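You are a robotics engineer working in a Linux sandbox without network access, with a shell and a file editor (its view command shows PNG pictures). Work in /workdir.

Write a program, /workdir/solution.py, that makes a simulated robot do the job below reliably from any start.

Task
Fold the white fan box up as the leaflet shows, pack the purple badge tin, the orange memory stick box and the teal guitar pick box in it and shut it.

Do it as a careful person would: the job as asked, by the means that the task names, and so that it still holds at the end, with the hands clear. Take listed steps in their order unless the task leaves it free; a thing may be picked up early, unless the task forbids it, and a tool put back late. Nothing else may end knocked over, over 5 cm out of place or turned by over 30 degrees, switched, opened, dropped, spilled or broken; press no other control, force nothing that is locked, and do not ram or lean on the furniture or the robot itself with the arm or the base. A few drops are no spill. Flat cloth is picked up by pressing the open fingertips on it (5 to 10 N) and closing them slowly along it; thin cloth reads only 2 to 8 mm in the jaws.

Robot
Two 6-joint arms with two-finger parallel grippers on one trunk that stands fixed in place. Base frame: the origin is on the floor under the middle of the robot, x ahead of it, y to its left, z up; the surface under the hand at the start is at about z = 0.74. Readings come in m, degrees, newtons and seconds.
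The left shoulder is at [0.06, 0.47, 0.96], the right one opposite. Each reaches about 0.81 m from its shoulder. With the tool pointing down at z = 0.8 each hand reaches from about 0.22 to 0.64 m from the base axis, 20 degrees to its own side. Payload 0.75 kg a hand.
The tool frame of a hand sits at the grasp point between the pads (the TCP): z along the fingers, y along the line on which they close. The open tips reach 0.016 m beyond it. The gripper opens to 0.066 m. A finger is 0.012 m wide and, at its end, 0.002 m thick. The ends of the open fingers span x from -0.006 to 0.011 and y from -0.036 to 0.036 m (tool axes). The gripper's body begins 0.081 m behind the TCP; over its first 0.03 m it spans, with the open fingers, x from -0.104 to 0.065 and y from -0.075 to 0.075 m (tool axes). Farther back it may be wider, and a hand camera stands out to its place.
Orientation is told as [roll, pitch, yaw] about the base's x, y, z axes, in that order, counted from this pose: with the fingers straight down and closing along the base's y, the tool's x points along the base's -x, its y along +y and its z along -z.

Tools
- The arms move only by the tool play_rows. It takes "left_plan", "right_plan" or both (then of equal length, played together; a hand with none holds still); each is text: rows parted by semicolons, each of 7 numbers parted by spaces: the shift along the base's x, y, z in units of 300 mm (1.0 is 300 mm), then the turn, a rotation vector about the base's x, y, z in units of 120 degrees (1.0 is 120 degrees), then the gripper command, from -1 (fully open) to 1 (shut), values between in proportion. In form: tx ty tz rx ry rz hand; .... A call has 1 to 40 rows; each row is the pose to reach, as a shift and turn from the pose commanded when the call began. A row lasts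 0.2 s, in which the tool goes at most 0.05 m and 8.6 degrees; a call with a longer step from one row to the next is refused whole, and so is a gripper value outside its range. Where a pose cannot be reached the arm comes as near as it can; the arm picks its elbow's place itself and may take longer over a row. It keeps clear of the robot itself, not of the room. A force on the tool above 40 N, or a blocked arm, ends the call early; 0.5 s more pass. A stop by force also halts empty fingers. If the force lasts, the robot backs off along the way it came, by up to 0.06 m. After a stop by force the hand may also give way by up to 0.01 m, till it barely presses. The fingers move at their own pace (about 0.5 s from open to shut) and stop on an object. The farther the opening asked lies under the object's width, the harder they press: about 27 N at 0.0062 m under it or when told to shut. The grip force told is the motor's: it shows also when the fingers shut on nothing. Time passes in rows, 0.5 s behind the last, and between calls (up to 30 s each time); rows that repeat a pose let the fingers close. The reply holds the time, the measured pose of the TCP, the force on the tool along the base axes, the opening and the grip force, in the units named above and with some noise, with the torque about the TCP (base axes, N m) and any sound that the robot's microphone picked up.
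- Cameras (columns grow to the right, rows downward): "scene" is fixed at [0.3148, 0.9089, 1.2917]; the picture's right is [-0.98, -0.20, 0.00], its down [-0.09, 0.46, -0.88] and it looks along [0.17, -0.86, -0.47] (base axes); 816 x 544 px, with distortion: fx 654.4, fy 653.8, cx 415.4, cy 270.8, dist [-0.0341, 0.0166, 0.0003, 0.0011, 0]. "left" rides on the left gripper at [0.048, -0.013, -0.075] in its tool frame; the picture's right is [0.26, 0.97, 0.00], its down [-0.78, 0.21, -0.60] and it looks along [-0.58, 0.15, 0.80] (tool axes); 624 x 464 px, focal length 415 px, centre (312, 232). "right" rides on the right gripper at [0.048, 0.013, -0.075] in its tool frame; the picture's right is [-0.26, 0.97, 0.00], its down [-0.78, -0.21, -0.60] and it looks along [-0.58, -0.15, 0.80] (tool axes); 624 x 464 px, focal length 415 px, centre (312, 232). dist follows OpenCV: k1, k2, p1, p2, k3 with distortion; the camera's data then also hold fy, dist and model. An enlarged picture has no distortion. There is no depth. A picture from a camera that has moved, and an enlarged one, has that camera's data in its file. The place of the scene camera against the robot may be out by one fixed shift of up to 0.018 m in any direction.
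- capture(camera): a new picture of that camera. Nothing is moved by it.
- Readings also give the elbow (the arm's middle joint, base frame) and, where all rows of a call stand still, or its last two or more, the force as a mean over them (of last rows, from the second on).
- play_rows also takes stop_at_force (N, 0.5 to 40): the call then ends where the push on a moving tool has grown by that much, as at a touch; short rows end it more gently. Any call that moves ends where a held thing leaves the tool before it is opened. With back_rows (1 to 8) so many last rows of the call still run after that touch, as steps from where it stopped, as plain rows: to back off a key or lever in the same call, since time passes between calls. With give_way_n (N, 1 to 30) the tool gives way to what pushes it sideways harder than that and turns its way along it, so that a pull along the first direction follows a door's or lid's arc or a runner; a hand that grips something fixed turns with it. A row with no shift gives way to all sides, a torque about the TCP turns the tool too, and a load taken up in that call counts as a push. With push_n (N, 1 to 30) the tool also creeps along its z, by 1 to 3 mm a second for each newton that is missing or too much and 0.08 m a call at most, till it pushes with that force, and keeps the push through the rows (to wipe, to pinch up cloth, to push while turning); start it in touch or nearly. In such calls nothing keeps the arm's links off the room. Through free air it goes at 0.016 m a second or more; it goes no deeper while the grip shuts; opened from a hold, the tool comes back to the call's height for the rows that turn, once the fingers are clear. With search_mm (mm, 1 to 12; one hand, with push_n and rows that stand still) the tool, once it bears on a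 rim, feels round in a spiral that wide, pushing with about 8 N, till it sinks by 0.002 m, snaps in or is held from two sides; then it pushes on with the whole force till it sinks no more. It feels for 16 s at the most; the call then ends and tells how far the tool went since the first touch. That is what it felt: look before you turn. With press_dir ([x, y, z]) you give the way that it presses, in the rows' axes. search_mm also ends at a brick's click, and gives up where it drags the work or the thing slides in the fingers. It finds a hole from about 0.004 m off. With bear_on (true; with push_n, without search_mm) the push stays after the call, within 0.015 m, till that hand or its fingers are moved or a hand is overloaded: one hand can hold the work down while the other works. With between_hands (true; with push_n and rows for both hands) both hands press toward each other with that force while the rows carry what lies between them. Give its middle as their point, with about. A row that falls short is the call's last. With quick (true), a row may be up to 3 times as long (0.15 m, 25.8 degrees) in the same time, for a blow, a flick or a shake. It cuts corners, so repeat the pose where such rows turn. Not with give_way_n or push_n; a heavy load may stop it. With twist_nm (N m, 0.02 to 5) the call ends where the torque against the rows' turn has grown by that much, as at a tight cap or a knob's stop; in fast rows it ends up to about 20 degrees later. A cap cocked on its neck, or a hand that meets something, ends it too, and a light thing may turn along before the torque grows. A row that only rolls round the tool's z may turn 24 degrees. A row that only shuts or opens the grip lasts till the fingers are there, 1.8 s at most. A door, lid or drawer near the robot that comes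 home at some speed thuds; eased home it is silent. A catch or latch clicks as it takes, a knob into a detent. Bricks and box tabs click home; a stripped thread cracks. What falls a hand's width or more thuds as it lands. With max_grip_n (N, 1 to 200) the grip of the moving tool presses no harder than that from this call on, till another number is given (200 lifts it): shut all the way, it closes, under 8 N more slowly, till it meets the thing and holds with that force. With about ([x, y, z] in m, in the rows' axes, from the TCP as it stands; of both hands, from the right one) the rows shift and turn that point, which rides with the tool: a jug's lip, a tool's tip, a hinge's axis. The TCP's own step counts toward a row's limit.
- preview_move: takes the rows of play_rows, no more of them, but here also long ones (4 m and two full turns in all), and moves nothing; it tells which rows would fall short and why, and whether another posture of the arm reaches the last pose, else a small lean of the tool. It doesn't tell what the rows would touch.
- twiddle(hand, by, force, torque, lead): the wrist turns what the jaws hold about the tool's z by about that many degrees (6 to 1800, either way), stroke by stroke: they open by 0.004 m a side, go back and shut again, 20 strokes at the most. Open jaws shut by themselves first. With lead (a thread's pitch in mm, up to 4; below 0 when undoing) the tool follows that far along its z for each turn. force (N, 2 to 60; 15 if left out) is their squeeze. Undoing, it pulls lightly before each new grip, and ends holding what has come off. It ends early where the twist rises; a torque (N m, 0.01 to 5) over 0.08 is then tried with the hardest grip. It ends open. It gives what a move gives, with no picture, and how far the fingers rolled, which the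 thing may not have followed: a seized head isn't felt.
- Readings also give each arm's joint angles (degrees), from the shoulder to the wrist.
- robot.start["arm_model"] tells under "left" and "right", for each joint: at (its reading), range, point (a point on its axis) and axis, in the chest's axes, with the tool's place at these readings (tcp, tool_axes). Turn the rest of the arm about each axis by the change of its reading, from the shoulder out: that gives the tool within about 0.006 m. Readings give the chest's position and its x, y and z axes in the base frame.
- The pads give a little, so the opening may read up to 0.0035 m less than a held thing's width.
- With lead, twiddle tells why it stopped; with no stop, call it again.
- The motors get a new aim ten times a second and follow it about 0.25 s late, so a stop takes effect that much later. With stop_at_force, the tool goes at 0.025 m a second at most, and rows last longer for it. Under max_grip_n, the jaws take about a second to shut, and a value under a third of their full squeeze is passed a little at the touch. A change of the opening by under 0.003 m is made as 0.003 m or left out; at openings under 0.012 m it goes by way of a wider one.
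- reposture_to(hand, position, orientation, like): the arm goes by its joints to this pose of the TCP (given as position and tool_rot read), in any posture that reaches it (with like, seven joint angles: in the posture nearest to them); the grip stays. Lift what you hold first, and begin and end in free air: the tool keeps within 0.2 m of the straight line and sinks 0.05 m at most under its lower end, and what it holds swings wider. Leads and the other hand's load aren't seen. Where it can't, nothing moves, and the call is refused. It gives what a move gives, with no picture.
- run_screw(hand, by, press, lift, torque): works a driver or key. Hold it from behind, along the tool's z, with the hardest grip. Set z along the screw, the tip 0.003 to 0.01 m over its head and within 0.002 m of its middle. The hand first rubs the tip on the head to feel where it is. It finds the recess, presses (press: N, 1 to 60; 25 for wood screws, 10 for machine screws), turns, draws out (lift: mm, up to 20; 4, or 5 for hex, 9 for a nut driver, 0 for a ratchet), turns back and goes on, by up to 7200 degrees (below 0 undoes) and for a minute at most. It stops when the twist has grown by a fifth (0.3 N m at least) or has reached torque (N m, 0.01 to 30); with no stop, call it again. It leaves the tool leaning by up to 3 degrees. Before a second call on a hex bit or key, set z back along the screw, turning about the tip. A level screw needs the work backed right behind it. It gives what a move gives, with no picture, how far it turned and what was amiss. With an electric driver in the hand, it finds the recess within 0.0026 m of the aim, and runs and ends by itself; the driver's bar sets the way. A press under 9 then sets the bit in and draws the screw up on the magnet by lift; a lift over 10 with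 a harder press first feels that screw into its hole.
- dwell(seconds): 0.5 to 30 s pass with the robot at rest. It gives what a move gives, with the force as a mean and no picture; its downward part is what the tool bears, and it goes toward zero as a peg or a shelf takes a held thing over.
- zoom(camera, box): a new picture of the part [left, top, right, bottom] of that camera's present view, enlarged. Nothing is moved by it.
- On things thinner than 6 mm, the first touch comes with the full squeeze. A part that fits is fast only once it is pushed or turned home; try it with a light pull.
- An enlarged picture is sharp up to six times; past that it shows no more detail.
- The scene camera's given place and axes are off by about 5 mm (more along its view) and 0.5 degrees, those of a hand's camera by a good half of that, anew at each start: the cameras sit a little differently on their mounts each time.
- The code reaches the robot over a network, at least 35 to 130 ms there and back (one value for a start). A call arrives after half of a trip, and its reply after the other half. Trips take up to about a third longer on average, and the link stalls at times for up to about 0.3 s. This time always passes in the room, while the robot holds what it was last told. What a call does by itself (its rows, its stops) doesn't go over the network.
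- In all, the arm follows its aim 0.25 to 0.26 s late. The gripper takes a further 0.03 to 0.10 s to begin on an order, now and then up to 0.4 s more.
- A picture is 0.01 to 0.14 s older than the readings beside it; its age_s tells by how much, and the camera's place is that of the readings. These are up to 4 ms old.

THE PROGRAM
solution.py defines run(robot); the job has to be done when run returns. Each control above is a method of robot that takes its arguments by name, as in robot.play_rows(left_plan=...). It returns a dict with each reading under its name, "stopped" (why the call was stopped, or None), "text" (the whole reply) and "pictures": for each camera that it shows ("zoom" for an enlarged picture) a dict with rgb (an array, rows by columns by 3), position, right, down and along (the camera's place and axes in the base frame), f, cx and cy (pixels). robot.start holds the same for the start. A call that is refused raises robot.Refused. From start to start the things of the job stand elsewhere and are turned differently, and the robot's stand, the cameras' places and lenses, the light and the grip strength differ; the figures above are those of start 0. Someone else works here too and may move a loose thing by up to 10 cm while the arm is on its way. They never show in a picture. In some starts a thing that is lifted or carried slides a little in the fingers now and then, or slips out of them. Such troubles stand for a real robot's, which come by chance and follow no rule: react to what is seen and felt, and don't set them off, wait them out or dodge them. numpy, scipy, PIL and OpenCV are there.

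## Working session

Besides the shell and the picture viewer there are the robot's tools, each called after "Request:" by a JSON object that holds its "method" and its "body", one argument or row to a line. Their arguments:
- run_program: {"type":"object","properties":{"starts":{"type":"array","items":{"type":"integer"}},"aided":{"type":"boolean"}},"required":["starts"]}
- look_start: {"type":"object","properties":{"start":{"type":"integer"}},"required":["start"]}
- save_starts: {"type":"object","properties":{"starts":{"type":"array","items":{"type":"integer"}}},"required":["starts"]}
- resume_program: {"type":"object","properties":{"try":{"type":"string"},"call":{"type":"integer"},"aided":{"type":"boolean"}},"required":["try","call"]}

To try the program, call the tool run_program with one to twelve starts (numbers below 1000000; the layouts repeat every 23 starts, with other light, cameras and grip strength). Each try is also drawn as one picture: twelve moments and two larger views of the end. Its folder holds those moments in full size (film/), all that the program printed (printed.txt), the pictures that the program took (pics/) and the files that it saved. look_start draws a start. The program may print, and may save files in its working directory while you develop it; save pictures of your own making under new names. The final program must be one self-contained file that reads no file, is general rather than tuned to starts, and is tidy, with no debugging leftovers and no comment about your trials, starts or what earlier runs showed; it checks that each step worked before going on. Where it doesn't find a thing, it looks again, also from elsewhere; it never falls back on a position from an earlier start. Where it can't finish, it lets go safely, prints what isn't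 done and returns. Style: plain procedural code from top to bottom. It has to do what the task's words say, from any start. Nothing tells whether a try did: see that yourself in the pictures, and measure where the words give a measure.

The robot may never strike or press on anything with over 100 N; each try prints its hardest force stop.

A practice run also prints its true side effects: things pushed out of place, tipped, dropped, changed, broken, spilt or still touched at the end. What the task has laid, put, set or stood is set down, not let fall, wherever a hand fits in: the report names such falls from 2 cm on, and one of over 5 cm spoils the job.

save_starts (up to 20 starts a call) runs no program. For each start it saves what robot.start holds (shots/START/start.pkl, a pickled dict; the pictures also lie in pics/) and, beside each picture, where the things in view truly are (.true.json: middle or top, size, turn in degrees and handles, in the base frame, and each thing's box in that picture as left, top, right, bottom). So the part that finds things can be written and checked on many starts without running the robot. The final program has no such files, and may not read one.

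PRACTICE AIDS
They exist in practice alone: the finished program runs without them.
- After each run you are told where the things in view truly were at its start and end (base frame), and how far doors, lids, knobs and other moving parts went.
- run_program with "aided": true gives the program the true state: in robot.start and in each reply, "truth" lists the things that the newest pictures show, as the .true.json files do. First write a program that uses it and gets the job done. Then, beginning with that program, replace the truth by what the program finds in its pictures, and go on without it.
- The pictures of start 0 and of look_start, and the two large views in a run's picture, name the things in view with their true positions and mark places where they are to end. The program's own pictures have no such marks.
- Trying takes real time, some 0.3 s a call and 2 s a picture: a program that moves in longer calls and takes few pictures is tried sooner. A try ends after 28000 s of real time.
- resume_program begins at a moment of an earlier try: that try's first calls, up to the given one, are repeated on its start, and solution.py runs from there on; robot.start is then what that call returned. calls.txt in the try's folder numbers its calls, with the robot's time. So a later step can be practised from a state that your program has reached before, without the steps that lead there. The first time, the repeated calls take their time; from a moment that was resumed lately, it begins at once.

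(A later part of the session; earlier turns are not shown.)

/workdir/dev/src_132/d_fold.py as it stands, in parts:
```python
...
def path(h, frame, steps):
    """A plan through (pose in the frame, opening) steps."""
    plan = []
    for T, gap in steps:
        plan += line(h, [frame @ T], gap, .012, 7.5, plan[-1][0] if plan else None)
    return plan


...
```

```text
truly, at the end (base frame, m): white fan box middle [0.388, 0.192, 0.741], turned -18.0 degrees; white fan box inside top [0.389, 0.194, 0.743], turned -18.0 degrees; white fan box left back ear middle [0.351, 0.274, 0.764], turned to 89.4 degrees (shut 90.0, open 0.0); white fan box left lid wing middle [0.313, 0.222, 0.769], turned to 92.6 degrees (shut 90.0, open 0.0); white fan box left side middle [0.306, 0.219, 0.764], turned to 89.2 degrees (shut 90.0, open 0.0); white fan box lid middle [0.391, 0.199, 0.786], turned to 93.0 degrees (shut 90.0, open 0.0); white fan box back wall middle [0.41, 0.259, 0.764], turned to 87.2 degrees (shut 90.0, open 0.0); white fan box left front ear middle [0.312, 0.148, 0.764], turned to 89.6 degrees (shut 90.0, open 0.0); white fan box wall top middle [0.368, 0.129, 0.787], turned to 87.7 degrees (shut 90.0, open 0.0); white fan box lid flap middle [0.37, 0.137, 0.768], turned to 85.0 degrees (shut 90.0, open 0.0); white fan box inner wall middle [0.369, 0.132, 0.765], turned to 92.9 degrees (shut 90.0, open 0.0); white fan box front wall middle [0.367, 0.126, 0.764], turned to 89.4 degrees (shut 90.0, open 0.0); white fan box right lid wing middle [0.467, 0.171, 0.769], turned to 92.6 degrees (shut 90.0, open 0.0); white fan box right side middle [0.471, 0.165, 0.764], turned to 89.2 degrees (shut 90.0, open 0.0)
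truly, parts that move: white fan box front wall turns from 90 (shut) to 0 (open) degrees: -0 at the start, -0.1 to 91.8 on the way, 89.4 at the end; white fan box wall top turns from 90 (shut) to 0 (open) degrees: -0 at the start, -0 to 89 on the way, 87.7 at the end; white fan box inner wall turns from 90 (shut) to 0 (open) degrees: 0 at the start, -0.1 to 121.6 on the way, 92.9 at the end; white fan box left front ear turns from 90 (shut) to 0 (open) degrees: -0 at the start, -28.1 to 155.2 on the way, 89.6 at the end; white fan box left side turns from 90 (shut) to 0 (open) degrees: 0 at the start, 0 to 149.4 on the way, 89.2 at the end; white fan box right front ear turns from 90 (shut) to 0 (open) degrees: -0 at the start, -29.5 to 157.8 on the way, 89.6 at the end; white fan box right side turns from 90 (shut) to 0 (open) degrees: 0 at the start, 0 to 149.7 on the way, 89.2 at the end; white fan box back wall turns from 90 (shut) to 0 (open) degrees: -0 at the start, -0.7 to 90.6 on the way, 87.2 at the end
The box is folded, packed and shut.

start 107: the program ran to its end; ended at 1427 s after 770 calls; force stops 1, the hardest at 49 N; side effects: none; picture: runs/133_start107/film.png
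truly, at the start (base frame, m): white fan box middle [0.526, 0.223, 0.741], turned -5.0 degrees; purple badge tin middle [0.422, -0.064, 0.758], turned -166.0 degrees; white fan box inside top [0.526, 0.225, 0.743], turned -5.0 degrees; orange memory stick box middle [0.405, -0.143, 0.757], turned 175.0 degrees; teal guitar pick box middle [0.423, -0.22, 0.757], turned -169.0 degrees; white fan box left side middle [0.417, 0.232, 0.741], turned to 0.0 degrees (shut 90.0, open 0.0); white fan box left front ear middle [0.409, 0.138, 0.741], turned to -0.0 degrees (shut 90.0, open 0.0); white fan box left back ear middle [0.424, 0.323, 0.741], turned to 0.0 degrees (shut 90.0, open 0.0); brown goods board middle [0.415, -0.142, 0.744], turned -178.0 degrees; white fan box front wall middle [0.518, 0.132, 0.741], turned to -0.0 degrees (shut 90.0, open 0.0); white fan box wall top middle [0.516, 0.106, 0.741], turned to -0.0 degrees (shut 90.0, open 0.0); white fan box inner wall middle [0.514, 0.081, 0.741], turned to 0.0 degrees (shut 90.0, open 0.0); white fan box back wall middle [0.533, 0.315, 0.741], turned to -0.0 degrees (shut 90.0, open 0.0); white fan box left lid wing middle [0.442, 0.412, 0.741], turned to 0.0 degrees (shut 90.0, open 0.0); white fan box right side middle [0.634, 0.214, 0.741], turned to 0.0 degrees (shut 90.0, open 0.0); white fan box right front ear middle [0.627, 0.12, 0.741], turned to -0.0 degrees (shut 90.0, open 0.0)
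truly, at the end (base frame, m): white fan box middle [0.392, 0.186, 0.741], turned -17.0 degrees; white fan box inside top [0.392, 0.188, 0.743], turned -17.0 degrees; white fan box left lid wing middle [0.314, 0.215, 0.769], turned to 88.9 degrees (shut 90.0, open 0.0); white fan box left side middle [0.309, 0.212, 0.764], turned to 89.2 degrees (shut 90.0, open 0.0); white fan box lid middle [0.394, 0.193, 0.786], turned to 93.1 degrees (shut 90.0, open 0.0); white fan box back wall middle [0.412, 0.253, 0.764], turned to 87.2 degrees (shut 90.0, open 0.0); white fan box right back ear middle [0.47, 0.231, 0.764], turned to 89.3 degrees (shut 90.0, open 0.0); white fan box wall top middle [0.372, 0.123, 0.787], turned to 88.2 degrees (shut 90.0, open 0.0); white fan box left front ear middle [0.317, 0.14, 0.764], turned to 89.6 degrees (shut 90.0, open 0.0); white fan box lid flap middle [0.375, 0.131, 0.768], turned to 84.9 degrees (shut 90.0, open 0.0); white fan box inner wall middle [0.373, 0.126, 0.765], turned to 92.3 degrees (shut 90.0, open 0.0); white fan box front wall middle [0.371, 0.12, 0.764], turned to 89.4 degrees (shut 90.0, open 0.0); white fan box right lid wing middle [0.471, 0.167, 0.769], turned to 90.5 degrees (shut 90.0, open 0.0); white fan box right side middle [0.475, 0.161, 0.764], turned to 89.2 degrees (shut 90.0, open 0.0)
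truly, parts that move: white fan box left side turns from 90 (shut) to 0 (open) degrees: 0 at the start, 0 to 149.3 on the way, 89.2 at the end; white fan box left front ear turns from 90 (shut) to 0 (open) degrees: -0 at the start, -27.9 to 153.7 on the way, 89.6 at the end; white fan box left back ear turns from 90 (shut) to 0 (open) degrees: 0 at the start, -28.1 to 152.9 on the way, 89.4 at the end; white fan box front wall turns from 90 (shut) to 0 (open) degrees: -0 at the start, -0.1 to 90.9 on the way, 89.4 at the end; white fan box wall top turns from 90 (shut) to 0 (open) degrees: -0 at the start, -0 to 89.2 on the way, 88.2 at the end; white fan box inner wall turns from 90 (shut) to 0 (open) degrees: 0 at the start, 0 to 123 on the way, 92.3 at the end; white fan box back wall turns from 90 (shut) to 0 (open) degrees: -0 at the start, -1.3 to 90.6 on the way, 87.2 at the end; white fan box left lid wing turns from 90 (shut) to 0 (open) degrees: 0 at the start, 0 to 165.6 on the way, 88.9 at the end
The box is folded, packed and shut.

start 108: the program ran to its end; ended at 1242 s after 689 calls; force stops 1, the hardest at 46 N; side effects: none; picture: runs/133_start108/film.png
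truly, at the start (base frame, m): white fan box middle [0.38, 0.28, 0.741], turned -87.0 degrees; purple badge tin middle [0.368, -0.126, 0.758], turned 33.0 degrees; white fan box inside top [0.382, 0.28, 0.743], turned -87.0 degrees; orange memory stick box middle [0.358, -0.046, 0.757], turned 14.0 degrees; teal guitar pick box middle [0.316, 0.021, 0.757], turned 30.0 degrees; brown goods board middle [0.349, -0.05, 0.744], turned 21.0 degrees; white fan box left back ear middle [0.465, 0.394, 0.741], turned to 0.0 degrees (shut 90.0, open 0.0); white fan box left side middle [0.374, 0.389, 0.741], turned to 0.0 degrees (shut 90.0, open 0.0); white fan box back wall middle [0.472, 0.285, 0.741], turned to -0.0 degrees (shut 90.0, open 0.0); white fan box left lid wing middle [0.555, 0.389, 0.741], turned to 0.0 degrees (shut 90.0, open 0.0); white fan box lid middle [0.558, 0.29, 0.741], turned to 0.0 degrees (shut 90.0, open 0.0); white fan box left front ear middle [0.28, 0.383, 0.741], turned to -0.0 degrees (shut 90.0, open 0.0); white fan box front wall middle [0.289, 0.274, 0.741], turned to -0.0 degrees (shut 90.0, open 0.0); white fan box wall top middle [0.263, 0.272, 0.741], turned to -0.0 degrees (shut 90.0, open 0.0); white fan box right back ear middle [0.478, 0.176, 0.741], turned to 0.0 degrees (shut 90.0, open 0.0); white fan box right side middle [0.387, 0.171, 0.741], turned to 0.0 degrees (shut 90.0, open 0.0)
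truly, at the end (base frame, m): white fan box middle [0.385, 0.188, 0.741], turned -17.0 degrees; white fan box inside top [0.385, 0.19, 0.743], turned -17.0 degrees; white fan box left lid wing middle [0.309, 0.216, 0.769], turned to 93.2 degrees (shut 90.0, open 0.0); white fan box left side middle [0.302, 0.214, 0.764], turned to 89.2 degrees (shut 90.0, open 0.0); white fan box lid middle [0.387, 0.195, 0.786], turned to 93.0 degrees (shut 90.0, open 0.0); white fan box back wall middle [0.406, 0.255, 0.764], turned to 87.2 degrees (shut 90.0, open 0.0); white fan box right back ear middle [0.463, 0.232, 0.764], turned to 89.3 degrees (shut 90.0, open 0.0); white fan box wall top middle [0.365, 0.125, 0.787], turned to 87.5 degrees (shut 90.0, open 0.0); white fan box lid flap middle [0.367, 0.133, 0.768], turned to 86.1 degrees (shut 90.0, open 0.0); white fan box inner wall middle [0.366, 0.128, 0.765], turned to 91.9 degrees (shut 90.0, open 0.0); white fan box front wall middle [0.364, 0.122, 0.764], turned to 89.4 degrees (shut 90.0, open 0.0); white fan box right lid wing middle [0.463, 0.168, 0.769], turned to 95.3 degrees (shut 90.0, open 0.0); white fan box right side middle [0.467, 0.162, 0.764], turned to 89.2 degrees (shut 90.0, open 0.0)
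truly, parts that move: white fan box left back ear turns from 90 (shut) to 0 (open) degrees: 0 at the start, -28.4 to 155.3 on the way, 89.3 at the end; white fan box left side turns from 90 (shut) to 0 (open) degrees: 0 at the start, 0 to 149.5 on the way, 89.2 at the end; white fan box back wall turns from 90 (shut) to 0 (open) degrees: -0 at the start, -0.9 to 90.6 on the way, 87.2 at the end; white fan box left lid wing turns from 90 (shut) to 0 (open) degrees: 0 at the start, 0 to 167.2 on the way, 93.2 at the end; white fan box lid turns from 90 (shut) to 0 (open) degrees: 0 at the start, -0.1 to 93.1 on the way, 93 at the end; white fan box left front ear turns from 90 (shut) to 0 (open) degrees: -0 at the start, -28.2 to 153.4 on the way, 89.6 at the end; white fan box front wall turns from 90 (shut) to 0 (open) degrees: -0 at the start, -0.1 to 90.8 on the way, 89.4 at the end; white fan box wall top turns from 90 (shut) to 0 (open) degrees: -0 at the start, -0 to 88.8 on the way, 87.5 at the end
The box is folded, packed and shut.

start 109: the program ran to its end; ended at 1399 s after 772 calls; force stops 2, the hardest at 40 N; side effects: none; picture: runs/133_start109/film.png
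truly, at the start (base frame, m): white fan box middle [0.48, 0.102, 0.741], turned -12.0 degrees; purple badge tin middle [0.484, -0.277, 0.758], turned 77.0 degrees; white fan box inside top [0.48, 0.103, 0.743], turned -12.0 degrees; orange memory stick box middle [0.421, -0.226, 0.757], turned 58.0 degrees; teal guitar pick box middle [0.344, -0.206, 0.757], turned 74.0 degrees; brown goods board middle [0.417, -0.235, 0.744], turned 65.0 degrees; white fan box left front ear middle [0.353, 0.033, 0.741], turned to -0.0 degrees (shut 90.0, open 0.0); white fan box left side middle [0.373, 0.125, 0.741], turned to 0.0 degrees (shut 90.0, open 0.0); white fan box inner wall middle [0.449, -0.038, 0.741], turned to 0.0 degrees (shut 90.0, open 0.0); white fan box wall top middle [0.455, -0.013, 0.741], turned to -0.0 degrees (shut 90.0, open 0.0); white fan box left back ear middle [0.393, 0.214, 0.741], turned to 0.0 degrees (shut 90.0, open 0.0); white fan box front wall middle [0.46, 0.012, 0.741], turned to -0.0 degrees (shut 90.0, open 0.0); white fan box right front ear middle [0.566, -0.014, 0.741], turned to -0.0 degrees (shut 90.0, open 0.0); white fan box back wall middle [0.5, 0.191, 0.741], turned to -0.0 degrees (shut 90.0, open 0.0); white fan box left lid wing middle [0.423, 0.3, 0.741], turned to 0.0 degrees (shut 90.0, open 0.0); yellow kids t-shirt middle [0.683, -0.335, 0.772], its own corners (two of the hem, then the upper outer ends) [[0.604, -0.34, 0.741], [0.676, -0.331, 0.741], [0.733, -0.434, 0.741], [0.628, -0.259, 0.741]], the middle of its top edge [0.767, -0.358, 0.745], 20% lying open
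truly, at the end (base frame, m): white fan box middle [0.378, 0.182, 0.741], turned -19.0 degrees; white fan box inside top [0.378, 0.183, 0.743], turned -19.0 degrees; white fan box left lid wing middle [0.302, 0.212, 0.77], turned to 92.2 degrees (shut 90.0, open 0.0); white fan box left side middle [0.295, 0.21, 0.764], turned to 89.3 degrees (shut 90.0, open 0.0); white fan box lid middle [0.38, 0.189, 0.786], turned to 92.8 degrees (shut 90.0, open 0.0); white fan box back wall middle [0.4, 0.248, 0.764], turned to 87.2 degrees (shut 90.0, open 0.0); white fan box right back ear middle [0.457, 0.225, 0.764], turned to 89.3 degrees (shut 90.0, open 0.0); white fan box wall top middle [0.356, 0.119, 0.787], turned to 87.0 degrees (shut 90.0, open 0.0); white fan box lid flap middle [0.359, 0.127, 0.768], turned to 86.5 degrees (shut 90.0, open 0.0); white fan box inner wall middle [0.358, 0.123, 0.765], turned to 92.3 degrees (shut 90.0, open 0.0); white fan box front wall middle [0.355, 0.116, 0.764], turned to 89.4 degrees (shut 90.0, open 0.0); white fan box right lid wing middle [0.456, 0.16, 0.77], turned to 93.6 degrees (shut 90.0, open 0.0); white fan box right side middle [0.46, 0.154, 0.764], turned to 89.3 degrees (shut 90.0, open 0.0); brown goods board middle [0.417, -0.235, 0.744], turned 65.0 degrees
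truly, parts that move: white fan box left front ear turns from 90 (shut) to 0 (open) degrees: -0 at the start, -30 to 156.1 on the way, 89.6 at the end; white fan box left side turns from 90 (shut) to 0 (open) degrees: 0 at the start, 0 to 150 on the way, 89.3 at the end; white fan box inner wall turns from 90 (shut) to 0 (open) degrees: 0 at the start, 0 to 121.9 on the way, 92.3 at the end; white fan box wall top turns from 90 (shut) to 0 (open) degrees: -0 at the start, -0 to 89.3 on the way, 87 at the end; white fan box left back ear turns from 90 (shut) to 0 (open) degrees: 0 at the start, -30.2 to 153.9 on the way, 89.3 at the end; white fan box front wall turns from 90 (shut) to 0 (open) degrees: -0 at the start, -0.1 to 90.9 on the way, 89.4 at the end; white fan box right front ear turns from 90 (shut) to 0 (open) degrees: -0 at the start, -34.2 to 160 on the way, 89.6 at the end; white fan box back wall turns from 90 (shut) to 0 (open) degrees: -0 at the start, -1.6 to 90.6 on the way, 87.2 at the end
The box is folded, packed and shut.

start 110: the program ran to its end; ended at 1218 s after 687 calls; force stops 3, the hardest at 40 N; side effects: none; picture: runs/133_start110/film.png
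truly, at the start (base frame, m): white fan box middle [0.434, 0.281, 0.741], turned -68.0 degrees; purple badge tin middle [0.449, -0.175, 0.758], turned 38.0 degrees; white fan box inside top [0.435, 0.282, 0.743], turned -68.0 degrees; orange memory stick box middle [0.433, -0.096, 0.757], turned 19.0 degrees; teal guitar pick box middle [0.385, -0.032, 0.757], turned 35.0 degrees; brown goods board middle [0.424, -0.1, 0.744], turned 26.0 degrees; white fan box left side middle [0.394, 0.383, 0.741], turned to 0.0 degrees (shut 90.0, open 0.0); white fan box left front ear middle [0.306, 0.348, 0.741], turned to -0.0 degrees (shut 90.0, open 0.0); white fan box front wall middle [0.348, 0.247, 0.741], turned to -0.0 degrees (shut 90.0, open 0.0); white fan box left back ear middle [0.478, 0.416, 0.741], turned to 0.0 degrees (shut 90.0, open 0.0); white fan box wall top middle [0.324, 0.238, 0.741], turned to -0.0 degrees (shut 90.0, open 0.0); white fan box back wall middle [0.519, 0.315, 0.741], turned to -0.0 degrees (shut 90.0, open 0.0); white fan box inner wall middle [0.301, 0.228, 0.741], turned to 0.0 degrees (shut 90.0, open 0.0); white fan box right side middle [0.474, 0.18, 0.741], turned to 0.0 degrees (shut 90.0, open 0.0); white fan box right front ear middle [0.386, 0.145, 0.741], turned to -0.0 degrees (shut 90.0, open 0.0); white fan box left lid wing middle [0.566, 0.44, 0.741], turned to 0.0 degrees (shut 90.0, open 0.0)
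truly, at the end (base frame, m): white fan box middle [0.381, 0.179, 0.741], turned -18.0 degrees; white fan box inside top [0.382, 0.18, 0.743], turned -18.0 degrees; white fan box left back ear middle [0.343, 0.261, 0.764], turned to 89.3 degrees (shut 90.0, open 0.0); white fan box left lid wing middle [0.306, 0.208, 0.769], turned to 94.6 degrees (shut 90.0, open 0.0); white fan box left side middle [0.299, 0.206, 0.764], turned to 89.2 degrees (shut 90.0, open 0.0); white fan box back wall middle [0.403, 0.245, 0.764], turned to 87.2 degrees (shut 90.0, open 0.0); white fan box lid middle [0.383, 0.185, 0.786], turned to 93.0 degrees (shut 90.0, open 0.0); white fan box left front ear middle [0.305, 0.134, 0.764], turned to 89.6 degrees (shut 90.0, open 0.0); white fan box wall top middle [0.361, 0.116, 0.787], turned to 86.0 degrees (shut 90.0, open 0.0); white fan box lid flap middle [0.363, 0.124, 0.768], turned to 86.6 degrees (shut 90.0, open 0.0); white fan box inner wall middle [0.362, 0.12, 0.765], turned to 93.1 degrees (shut 90.0, open 0.0); white fan box right lid wing middle [0.459, 0.158, 0.769], turned to 93.9 degrees (shut 90.0, open 0.0); white fan box front wall middle [0.36, 0.113, 0.764], turned to 89.4 degrees (shut 90.0, open 0.0); white fan box right side middle [0.464, 0.152, 0.764], turned to 89.2 degrees (shut 90.0, open 0.0)
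truly, parts that move: white fan box left side turns from 90 (shut) to 0 (open) degrees: 0 at the start, 0 to 151.6 on the way, 89.2 at the end; white fan box left front ear turns from 90 (shut) to 0 (open) degrees: -0 at the start, -36.6 to 153.4 on the way, 89.6 at the end; white fan box front wall turns from 90 (shut) to 0 (open) degrees: -0 at the start, -0.1 to 90.8 on the way, 89.4 at the end; white fan box left back ear turns from 90 (shut) to 0 (open) degrees: 0 at the start, -37 to 155.5 on the way, 89.3 at the end; white fan box wall top turns from 90 (shut) to 0 (open) degrees: -0 at the start, -0 to 88.9 on the way, 86 at the end; white fan box back wall turns from 90 (shut) to 0 (open) degrees: -0 at the start, -0.8 to 90.6 on the way, 87.2 at the end; white fan box inner wall turns from 90 (shut) to 0 (open) degrees: 0 at the start, 0 to 122 on the way, 93.1 at the end; white fan box right side turns from 90 (shut) to 0 (open) degrees: 0 at the start, 0 to 150.2 on the way, 89.2 at the end
The box is folded, packed and shut.

start 111: the program ran to its end; ended at 1321 s after 741 calls; force stops 1, the hardest at 40 N; side effects: none; picture: runs/133_start111/film.png
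truly, at the start (base frame, m): white fan box middle [0.355, 0.094, 0.741], turned -80.0 degrees; purple badge tin middle [0.318, -0.175, 0.758], turned -101.0 degrees; white fan box inside top [0.357, 0.094, 0.743], turned -80.0 degrees; orange memory stick box middle [0.382, -0.223, 0.757], turned -120.0 degrees; teal guitar pick box middle [0.46, -0.239, 0.757], turned -104.0 degrees; white fan box left side middle [0.337, 0.201, 0.741], turned to 0.0 degrees (shut 90.0, open 0.0); white fan box front wall middle [0.265, 0.078, 0.741], turned to -0.0 degrees (shut 90.0, open 0.0); white fan box back wall middle [0.446, 0.109, 0.741], turned to -0.0 degrees (shut 90.0, open 0.0); white fan box wall top middle [0.239, 0.074, 0.741], turned to -0.0 degrees (shut 90.0, open 0.0); white fan box left front ear middle [0.244, 0.185, 0.741], turned to -0.0 degrees (shut 90.0, open 0.0); brown goods board middle [0.386, -0.214, 0.744], turned -113.0 degrees; white fan box left back ear middle [0.427, 0.216, 0.741], turned to 0.0 degrees (shut 90.0, open 0.0); white fan box inner wall middle [0.214, 0.07, 0.741], turned to -0.0 degrees (shut 90.0, open 0.0); white fan box right side middle [0.373, -0.014, 0.741], turned to 0.0 degrees (shut 90.0, open 0.0); white fan box right front ear middle [0.28, -0.03, 0.741], turned to -0.0 degrees (shut 90.0, open 0.0); white fan box right back ear middle [0.463, 0.001, 0.741], turned to 0.0 degrees (shut 90.0, open 0.0)
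truly, at the end (base frame, m): white fan box middle [0.388, 0.173, 0.741], turned -20.0 degrees; white fan box inside top [0.389, 0.175, 0.743], turned -20.0 degrees; white fan box left lid wing middle [0.313, 0.204, 0.769], turned to 93.2 degrees (shut 90.0, open 0.0); white fan box left side middle [0.306, 0.202, 0.764], turned to 89.3 degrees (shut 90.0, open 0.0); white fan box back wall middle [0.412, 0.239, 0.764], turned to 87.2 degrees (shut 90.0, open 0.0); white fan box lid middle [0.39, 0.18, 0.786], turned to 93.0 degrees (shut 90.0, open 0.0); white fan box left front ear middle [0.311, 0.13, 0.764], turned to 89.6 degrees (shut 90.0, open 0.0); white fan box wall top middle [0.366, 0.111, 0.787], turned to 86.4 degrees (shut 90.0, open 0.0); white fan box lid flap middle [0.369, 0.119, 0.768], turned to 86.6 degrees (shut 90.0, open 0.0); white fan box inner wall middle [0.367, 0.114, 0.765], turned to 92.7 degrees (shut 90.0, open 0.0); white fan box front wall middle [0.365, 0.108, 0.764], turned to 89.4 degrees (shut 90.0, open 0.0); white fan box right lid wing middle [0.466, 0.15, 0.769], turned to 93.6 degrees (shut 90.0, open 0.0); white fan box right side middle [0.47, 0.144, 0.764], turned to 89.2 degrees (shut 90.0, open 0.0); brown goods board middle [0.386, -0.214, 0.744], turned -113.0 degrees
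truly, parts that move: white fan box left side turns from 90 (shut) to 0 (open) degrees: 0 at the start, 0 to 147.8 on the way, 89.3 at the end; white fan box front wall turns from 90 (shut) to 0 (open) degrees: -0 at the start, -0.1 to 91.1 on the way, 89.4 at the end; white fan box back wall turns from 90 (shut) to 0 (open) degrees: -0 at the start, -0.8 to 90.6 on the way, 87.2 at the end; white fan box wall top turns from 90 (shut) to 0 (open) degrees: -0 at the start, -0.1 to 89.2 on the way, 86.4 at the end; white fan box left front ear turns from 90 (shut) to 0 (open) degrees: -0 at the start, -23.8 to 156.8 on the way, 89.6 at the end; white fan box left back ear turns from 90 (shut) to 0 (open) degrees: 0 at the start, -24 to 156.5 on the way, 89.3 at the end; white fan box inner wall turns from 90 (shut) to 0 (open) degrees: -0 at the start, -0 to 120.1 on the way, 92.7 at the end; white fan box right side turns from 90 (shut) to 0 (open) degrees: 0 at the start, 0 to 149.8 on the way, 89.2 at the end
The box is folded, packed and shut.

start 121: the program ran to its end; ended at 1464 s after 778 calls; force stops 0; side effects: none; picture: runs/133_start121/film.png
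truly, at the start (base frame, m): white fan box middle [0.448, 0.164, 0.741], turned -35.0 degrees; purple badge tin middle [0.392, -0.211, 0.758], turned -60.0 degrees; white fan box inside top [0.449, 0.166, 0.743], turned -35.0 degrees; orange memory stick box middle [0.472, -0.206, 0.757], turned -79.0 degrees; teal guitar pick box middle [0.542, -0.168, 0.757], turned -63.0 degrees; white fan box left side middle [0.358, 0.227, 0.741], turned to 0.0 degrees (shut 90.0, open 0.0); white fan box left front ear middle [0.304, 0.149, 0.741], turned to -0.0 degrees (shut 90.0, open 0.0); white fan box front wall middle [0.395, 0.089, 0.741], turned to -0.0 degrees (shut 90.0, open 0.0); white fan box wall top middle [0.381, 0.068, 0.741], turned to -0.0 degrees (shut 90.0, open 0.0); white fan box inner wall middle [0.366, 0.047, 0.741], turned to 0.0 degrees (shut 90.0, open 0.0); white fan box left back ear middle [0.41, 0.301, 0.741], turned to 0.0 degrees (shut 90.0, open 0.0); white fan box back wall middle [0.5, 0.24, 0.741], turned to -0.0 degrees (shut 90.0, open 0.0); white fan box right side middle [0.537, 0.102, 0.741], turned to 0.0 degrees (shut 90.0, open 0.0); white fan box right front ear middle [0.484, 0.025, 0.741], turned to -0.0 degrees (shut 90.0, open 0.0); white fan box right back ear middle [0.589, 0.177, 0.741], turned to 0.0 degrees (shut 90.0, open 0.0); white fan box left lid wing middle [0.469, 0.37, 0.741], turned to 0.0 degrees (shut 90.0, open 0.0)
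truly, at the end (base frame, m): white fan box middle [0.356, 0.149, 0.741], turned -7.0 degrees; purple badge tin middle [0.326, 0.142, 0.752], turned -81.0 degrees; white fan box inside top [0.356, 0.15, 0.743], turned -7.0 degrees; orange memory stick box middle [0.361, 0.188, 0.751], turned 173.0 degrees; teal guitar pick box middle [0.385, 0.134, 0.751], turned 83.0 degrees; white fan box lid flap middle [0.361, 0.2, 0.901], turned to 81.8 degrees (shut 90.0, open 0.0); white fan box left lid wing middle [0.282, 0.224, 0.839], turned to 91.0 degrees (shut 90.0, open 0.0); white fan box lid middle [0.365, 0.231, 0.84], turned to 50.6 degrees (shut 90.0, open 0.0); white fan box right lid wing middle [0.444, 0.205, 0.839], turned to 91.2 degrees (shut 90.0, open 0.0); white fan box left back ear middle [0.302, 0.223, 0.764], turned to 86.3 degrees (shut 90.0, open 0.0); white fan box back wall middle [0.365, 0.231, 0.759], turned to 51.8 degrees (shut 90.0, open 0.0); white fan box right back ear middle [0.424, 0.208, 0.764], turned to 86.2 degrees (shut 90.0, open 0.0); white fan box left side middle [0.269, 0.159, 0.764], turned to 89.1 degrees (shut 90.0, open 0.0); white fan box wall top middle [0.348, 0.083, 0.787], turned to 86.7 degrees (shut 90.0, open 0.0); white fan box right side middle [0.442, 0.139, 0.764], turned to 89.1 degrees (shut 90.0, open 0.0); white fan box inner wall middle [0.348, 0.087, 0.765], turned to 92.4 degrees (shut 90.0, open 0.0)
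truly, parts that move: white fan box left side turns from 90 (shut) to 0 (open) degrees: 0 at the start, 0 to 148.3 on the way, 89.1 at the end; white fan box left front ear turns from 90 (shut) to 0 (open) degrees: -0 at the start, -25.6 to 157.1 on the way, 89.6 at the end; white fan box front wall turns from 90 (shut) to 0 (open) degrees: -0 at the start, -0.1 to 90.6 on the way, 89.3 at the end; white fan box wall top turns from 90 (shut) to 0 (open) degrees: -0 at the start, -0 to 89.5 on the way, 86.7 at the end; white fan box inner wall turns from 90 (shut) to 0 (open) degrees: 0 at the start, 0 to 118.8 on the way, 92.4 at the end; white fan box left back ear turns from 90 (shut) to 0 (open) degrees: 0 at the start, -25.8 to 155 on the way, 86.3 at the end; white fan box back wall turns from 90 (shut) to 0 (open) degrees: -0 at the start, -0.6 to 90.6 on the way, 51.8 at the end; white fan box right side turns from 90 (shut) to 0 (open) degrees: 0 at the start, 0 to 148.8 on the way, 89.1 at the end
Stopped: the box was lost from sight. Not done: shut.
```

View /workdir/runs/133_start121/film.png

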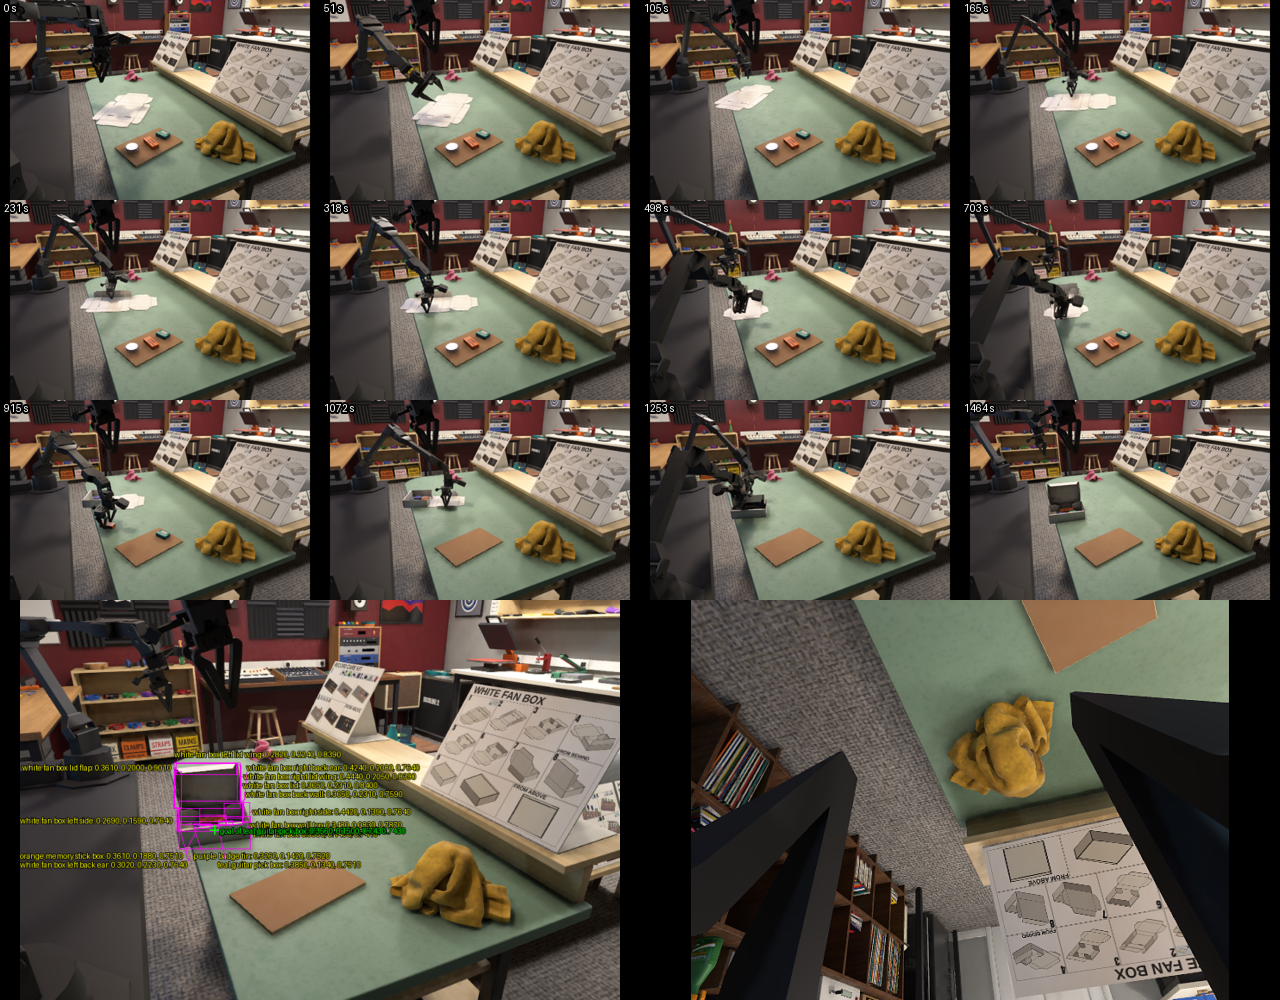

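```bash
cd /workdir; python3 - <<'EOF'
import cv2,numpy as np,glob,os
fs=sorted(glob.glob('runs/133_start121/pics/*.png'),key=lambda f:int(os.path.basename(f).split('_')[0]))[-20:]
t=[]
for g in fs:
    x=cv2.resize(cv2.imread(g),(312,232),interpolation=cv2.INTER_AREA);cv2.putText(x,os.path.basename(g)[:-4],(5,20),0,.6,(0,255,255),2);t.append(x)
cv2.imwrite('/tmp/v.png',np.vstack([np.hstack(t[i:i+5]) for i in range(0,20,5)]))
EOF
sed -n 376,545p src/d_fold.py; sed -n 13,47p src/c_cal.py
```

```text
    move(h, [aim(h)] * 2 + [aim(h) @ pose([0, 0, -.07])])


def from_front(x, z, gap=0):
    """In the back crease's frame: the right hand's pose with its upper fingertip at x, z, and its opening."""
    return across(x, z, 38, gap, -1, 1), gap


def steady():
    """Hold the box with the right hand: one fingertip on top of the front wall, the other before it.
    Returns how the box as the right hand sees it is shifted from where the left hand sees it."""
    way = [from_front(-.1335, z, .008) for z in (.1, .058, .053, .047)]
    _, q = choose('right', [[crease_frame('back', LID_LINE) @ T for T, _ in way]])
    travel('right', q, OPEN)
    known = BOX['pose']
    refresh('right', .3)
    shift, BOX['pose'] = BOX['pose'] @ inv(known), known
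    for _ in range(4):
        frame = shift @ crease_frame('back', LID_LINE)
        grip('right', .008, max_grip_n=200)
        follow('right', frame, way)
        follow('right', frame, way[-1:] * 4, push=-8 * UP + 2 * frame[:3, 0])
        height = apply(inv(frame) @ tool('right'), [0, -opening('right') / 2, TIP])[2]
        say('steady rm%.0f z%.1f sh%s' % (STATE['room'], height * 1000, (1000 * (inv(known) @ shift @ known)[:2, 3]).round()), 'right')  # DEV
        if .0425 < height < .051:
            return shift
        follow('right', frame, [from_front(-.1335, z, .016) for z in (.05, .053, .06, .1)])
        shift = pose(frame[:3, 0] * (.005 if height < .046 else -.005)) @ shift
    raise Moved


def lift_lid():
    """Take the lid up by its tuck, so that it stays raised and a finger gets behind it."""
    h, creases = 'left', ('back', 'lid', 'tuck')
    start = np.array([BOX['angles'][name] for name in creases])
    raised, rest = np.array([62, 26, start[2] - 13]), np.array([26, 12, start[2] - 6])

    def at(angles, side, up=0.0):
        tuck = BOX['pose'] @ panel_poses({**BOX['angles'], **dict(zip(creases, angles))})['tuck']
        return tuck @ pose([.04, .262 + up, THICK / 2], axes([0, -1, 0], [0, 0, side])) @ pose([-.0025, 0, -TIP])
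    way = np.linspace(start, raised, 8)
    i, q = choose(h, [[at(start, side, .04)] + [at(a, side) for a in way] for side in (1, -1)])
    side = (1, -1)[i]
    travel(h, q, .03, .07)
    refresh(h)
    move(h, [at(start, side)], step=.012)
    move(h, [at(start, side)] * 3, 0, max_grip_n=200)
    move(h, [at(a, side) for a in way] + [at(raised, side)], step=.02)
    say('lifted rm%.0f gap %.0f' % (STATE['room'], 1000 * body_gap(joints('left'), joints('right'))), h)  # DEV
    move(h, [at(a, side) for a in np.linspace(raised, rest, 5)], step=.02)
    move(h, [at(rest, side)] * 2 + [at(rest, side, .04)], .024)
    BOX['angles'].update(back=24, lid=8)


def on_lid(back, lid, down, tuck=None):
    """In the back crease's frame: a point on the outside of the lid, or of the tuck, this far from their crease."""
    def way(a):
        return np.array([cos(a), sin(a)])
    corner = np.array([0, THICK / 2]) + .0452 * way(back) + .1281 * way(back + lid)
    slope = back + lid + (tuck or 0)
    return corner + (down if tuck else -down) * way(slope) + THICK / 2 * way(slope - 90)


def from_behind(lid, side, clear=0.0):
    """The left hand's pose and opening with one fingertip on the lid and the other behind the upright back wall."""
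    x, z = on_lid(90, lid, np.interp(lid, (63, 87), (.074, .071)))
    return across(x, z, -np.degrees(np.arccos((THICK / 2 + clear - x) / .062)), .062, side), .062


def raising_plan(side):
    """The upper fingertip gets under the lid's end, pushes it upright, slides down and presses the back wall home."""
    tips = []
    for back, lid in np.linspace((BOX['angles']['back'], BOX['angles']['lid']), (66, 24), 5):
        steep = max(back + lid, 60)
        tips.append(on_lid(back, lid, 0) - .02 * np.array([cos(steep), sin(steep)]))
    tips = [tips[0] + [.04, .007], tips[0] + [.008, -.006]] + tips
    tips += [on_lid(68, 24, .05), on_lid(70, 25, .074), on_lid(80, 35, .074)]
    return [(across(*tip, -55, .062, side), .062) for tip in tips] + [from_behind(lid, side, .005) for lid in (44, 50)]


def too_high(h):
    return tool(h)[2, 3] - aim(h)[2, 3]


def insist(h, push, most):
    """Press harder, until the hand is as low as it is meant to be. Returns the push that this takes."""
    for _ in range(4):
        if too_high(h) < .0012 or -push[2] > most:
            break
        push = push - 600 * min(too_high(h), .005) * UP
        move(h, [aim(h)] * 3, push=push)
    return push


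def shut_lid(shift):
    """The left hand folds the lid over and backs the rear wall; the right hand leaves the front wall, turns the tuck in
    and guides it down behind that wall."""
    frame = crease_frame('back', LID_LINE)
    back, front_frame = frame[:3, 0], shift @ frame
    i, q = choose('left', [[frame @ T for T, _ in raising_plan(side) + [from_behind(90, side)]] for side in (1, -1)])
    side = (1, -1)[i]
    tip = lambda: (0, -side * opening('left') / 2, TIP)  # DEV
    travel('left', ik('left', lifted(fk('left', q), .06), q), .062, .16)
    follow('left', frame, raising_plan(side), max_grip_n=200)
    say('lid rm%.0f side %d' % (STATE['room'], side), 'left', tip())  # DEV
    follow('right', front_frame, [from_front(*p) for p in (
        (-.1335, .05, .016), (-.1335, .053, .016), (-.136, .062, .016), (-.14, .064, .016), (-.163, .062, .016),
        (-.163, .06, .016), (-.163, .055, 0), (-.162, .04, 0), (-.16, .037, 0), (-.145, .036, 0))])
    say('off', 'right')  # DEV
    push = -2 * UP - back
    follow('left', frame, [from_behind(lid, side, clear) for lid, clear in ((55, .004), (60, .002), (63, 0), (63, 0))],
           push=push)
    push = insist('left', push, 12)
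    say('lid %.1f' % push[2], 'left', tip())  # DEV
    bent = BOX['angles']['tuck']
    x, z = on_lid(90, 63, .023, bent)
    follow('right', front_frame, [from_front(*p) for p in ((-.162, .045), (x - .03, z), (x - .01, z + .01))])
    say('at tuck', 'right')  # DEV
    follow('right', front_frame, [from_front(*on_lid(90, 63, .023, a)) for a in np.linspace(bent, 108, 7)],
           push=2 * back)
    say('turned', 'right')  # DEV

    def guide(lids, squeeze):
        tips = [on_lid(90, lid, np.interp(lid, (75, 79), (.023, .016)), np.interp(lid, (70, 79), (108, 102)))
                for lid in lids]
        play({'left': path('left', frame, [from_behind(lid, side) for lid in lids]),
              'right': path('right', front_frame, [from_front(*p) for p in tips])},
             push={'left': push - squeeze * (back + UP / 2), 'right': (3 + squeeze) * back})

    # If the lid does not come down, the tuck stands on the front wall: ease the lid and squeeze the tuck farther in.
    for squeeze in (3, 6, 9):
        guide([63] * 4, squeeze)
        guide(np.r_[63, np.linspace(63, 79, 8)], squeeze)
        say('sq', 'left', tip())  # DEV
        guide([79] * 3, 0)
        harder = insist('left', push, 7)  # DEV+
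        say('in', 'right'); say('%.1f' % harder[2], 'left', tip())  # DEV
        if too_high('left') < .003:
            break
        guide(np.linspace(77, 61, 7), squeeze)
    else:
        follow('right', front_frame, [from_front(x, .08) for x in (-.14, -.165)] + [from_front(-.165, .12)])
        BOX['angles'].update(LID_SPRUNG)
        follow('left', frame, raising_plan(side)[::-1])
        return
    follow('right', front_frame, [from_front(*p) for p in ((-.13, .057), (-.147, .063), (-.16, .1))])
    say('out', 'left', tip())  # DEV
    follow('left', frame, [from_behind(lid, side, .003) for lid in (82, 85, 87, 87)], push=-2 * UP, stop_at_force=18)
    say('down', 'left', tip())  # DEV
    T, gap = from_behind(87, side)
    follow('left', frame, [(pose([x, 0, z]) @ T, gap) for x, z in ((.003, .004), (.01, .015), (.01, .08))])
    BOX['angles'].update(LID_SHUT)
    BOX['pose'] = BOX['pose'] @ pose([0, -.008, 0])  # the push on its back wall slides the box forwards


def press_lid():
    """Press the lid level with one fingertip. The other lands on the front wall as a stop, aslant so that it cannot
    slip in beside the tuck. False if the fingers meet nothing there."""
    def at(z, spin):
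        return BOX['pose'] @ pose([0, -.047, z], rot(UP, spin) @ DOWN) @ pose([-.0025, 0, -TIP])
    spins = (55, -55, 125, -125)
    i, q = choose('left', [[at(.1, spin), at(.047, spin)] for spin in spins])
    travel('left', q, OPEN)
    move('left', [at(z, spins[i]) for z in (.07, .05, .048, .048)], step=.006, push=-5 * UP, stop_at_force=22)
    say('pressed %d rm%.0f' % (spins[i], STATE['room']), 'left')  # DEV
    height, borne = apply(inv(BOX['pose']) @ tool('left'), TIP * UP)[2], force('left')[2]
    let_go('left')
    return bool(height < .054 and (height > .0435 or borne > 10))


def find_ledge():
    """Find the table as a green strip in the scene camera's picture; the ledge runs along its far side."""
    pic = balanced(STATE['scene'], 'scene')
    grid = np.mgrid[-.1:1.2:.01, -.5:1:.01, TABLE:1].reshape(3, -1).T
    px = project(pic, camera_pose(pic), grid)[0].round().astype(int)
    seen = ((px >= 0) & (px < pic['rgb'].shape[1::-1])).all(1)
    grid, (column, row) = grid[seen], px[seen].T
    tint = np.column_stack([c[row, column] for c in channels(pic)[1:]])
    bare = colours(pic)['table'][row, column] & (np.linalg.norm(grid - [.5, .25, TABLE], axis=1) < .25)
    if not bare.any():
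        raise Stuck('the table was not found')
    votes = (np.linalg.norm(tint - np.median(tint[bare], axis=0), axis=1) < .1) - .4
    rated = []
    for towards in range(-60, 61, 2):
        depth = grid @ [cos(towards), sin(towards), 0]
        for far in np.arange(.7, 1.1, .01):
            rated.append((votes[(depth < far) & (depth > far - TABLE_DEPTH)].sum(), towards, far))
    _, towards, far = max(rated)
    print('ledge', towards, far)  # DEV
    STATE['ledge'] = np.array([cos(towards), sin(towards), 0]), far - OVERHANG


def off_ledge(points):
    """How far these points keep in front of the ledge."""
    normal, offset = STATE['ledge']
    return np.min(offset - points @ normal)


def station(x, y, yaw, hand=(0, 0)):
    """The box's pose at a working place. It is swung round the left shoulder if the hand, which gets as far as
    this u, v, would meet the ledge."""
    options = [turn_about(shoulder('left'), UP, -turn) @ place(x, y, yaw) for turn in range(25)]
    return next((T for T in options if off_ledge(apply(T, [*hand, 0])) > .025), options[-1])
```

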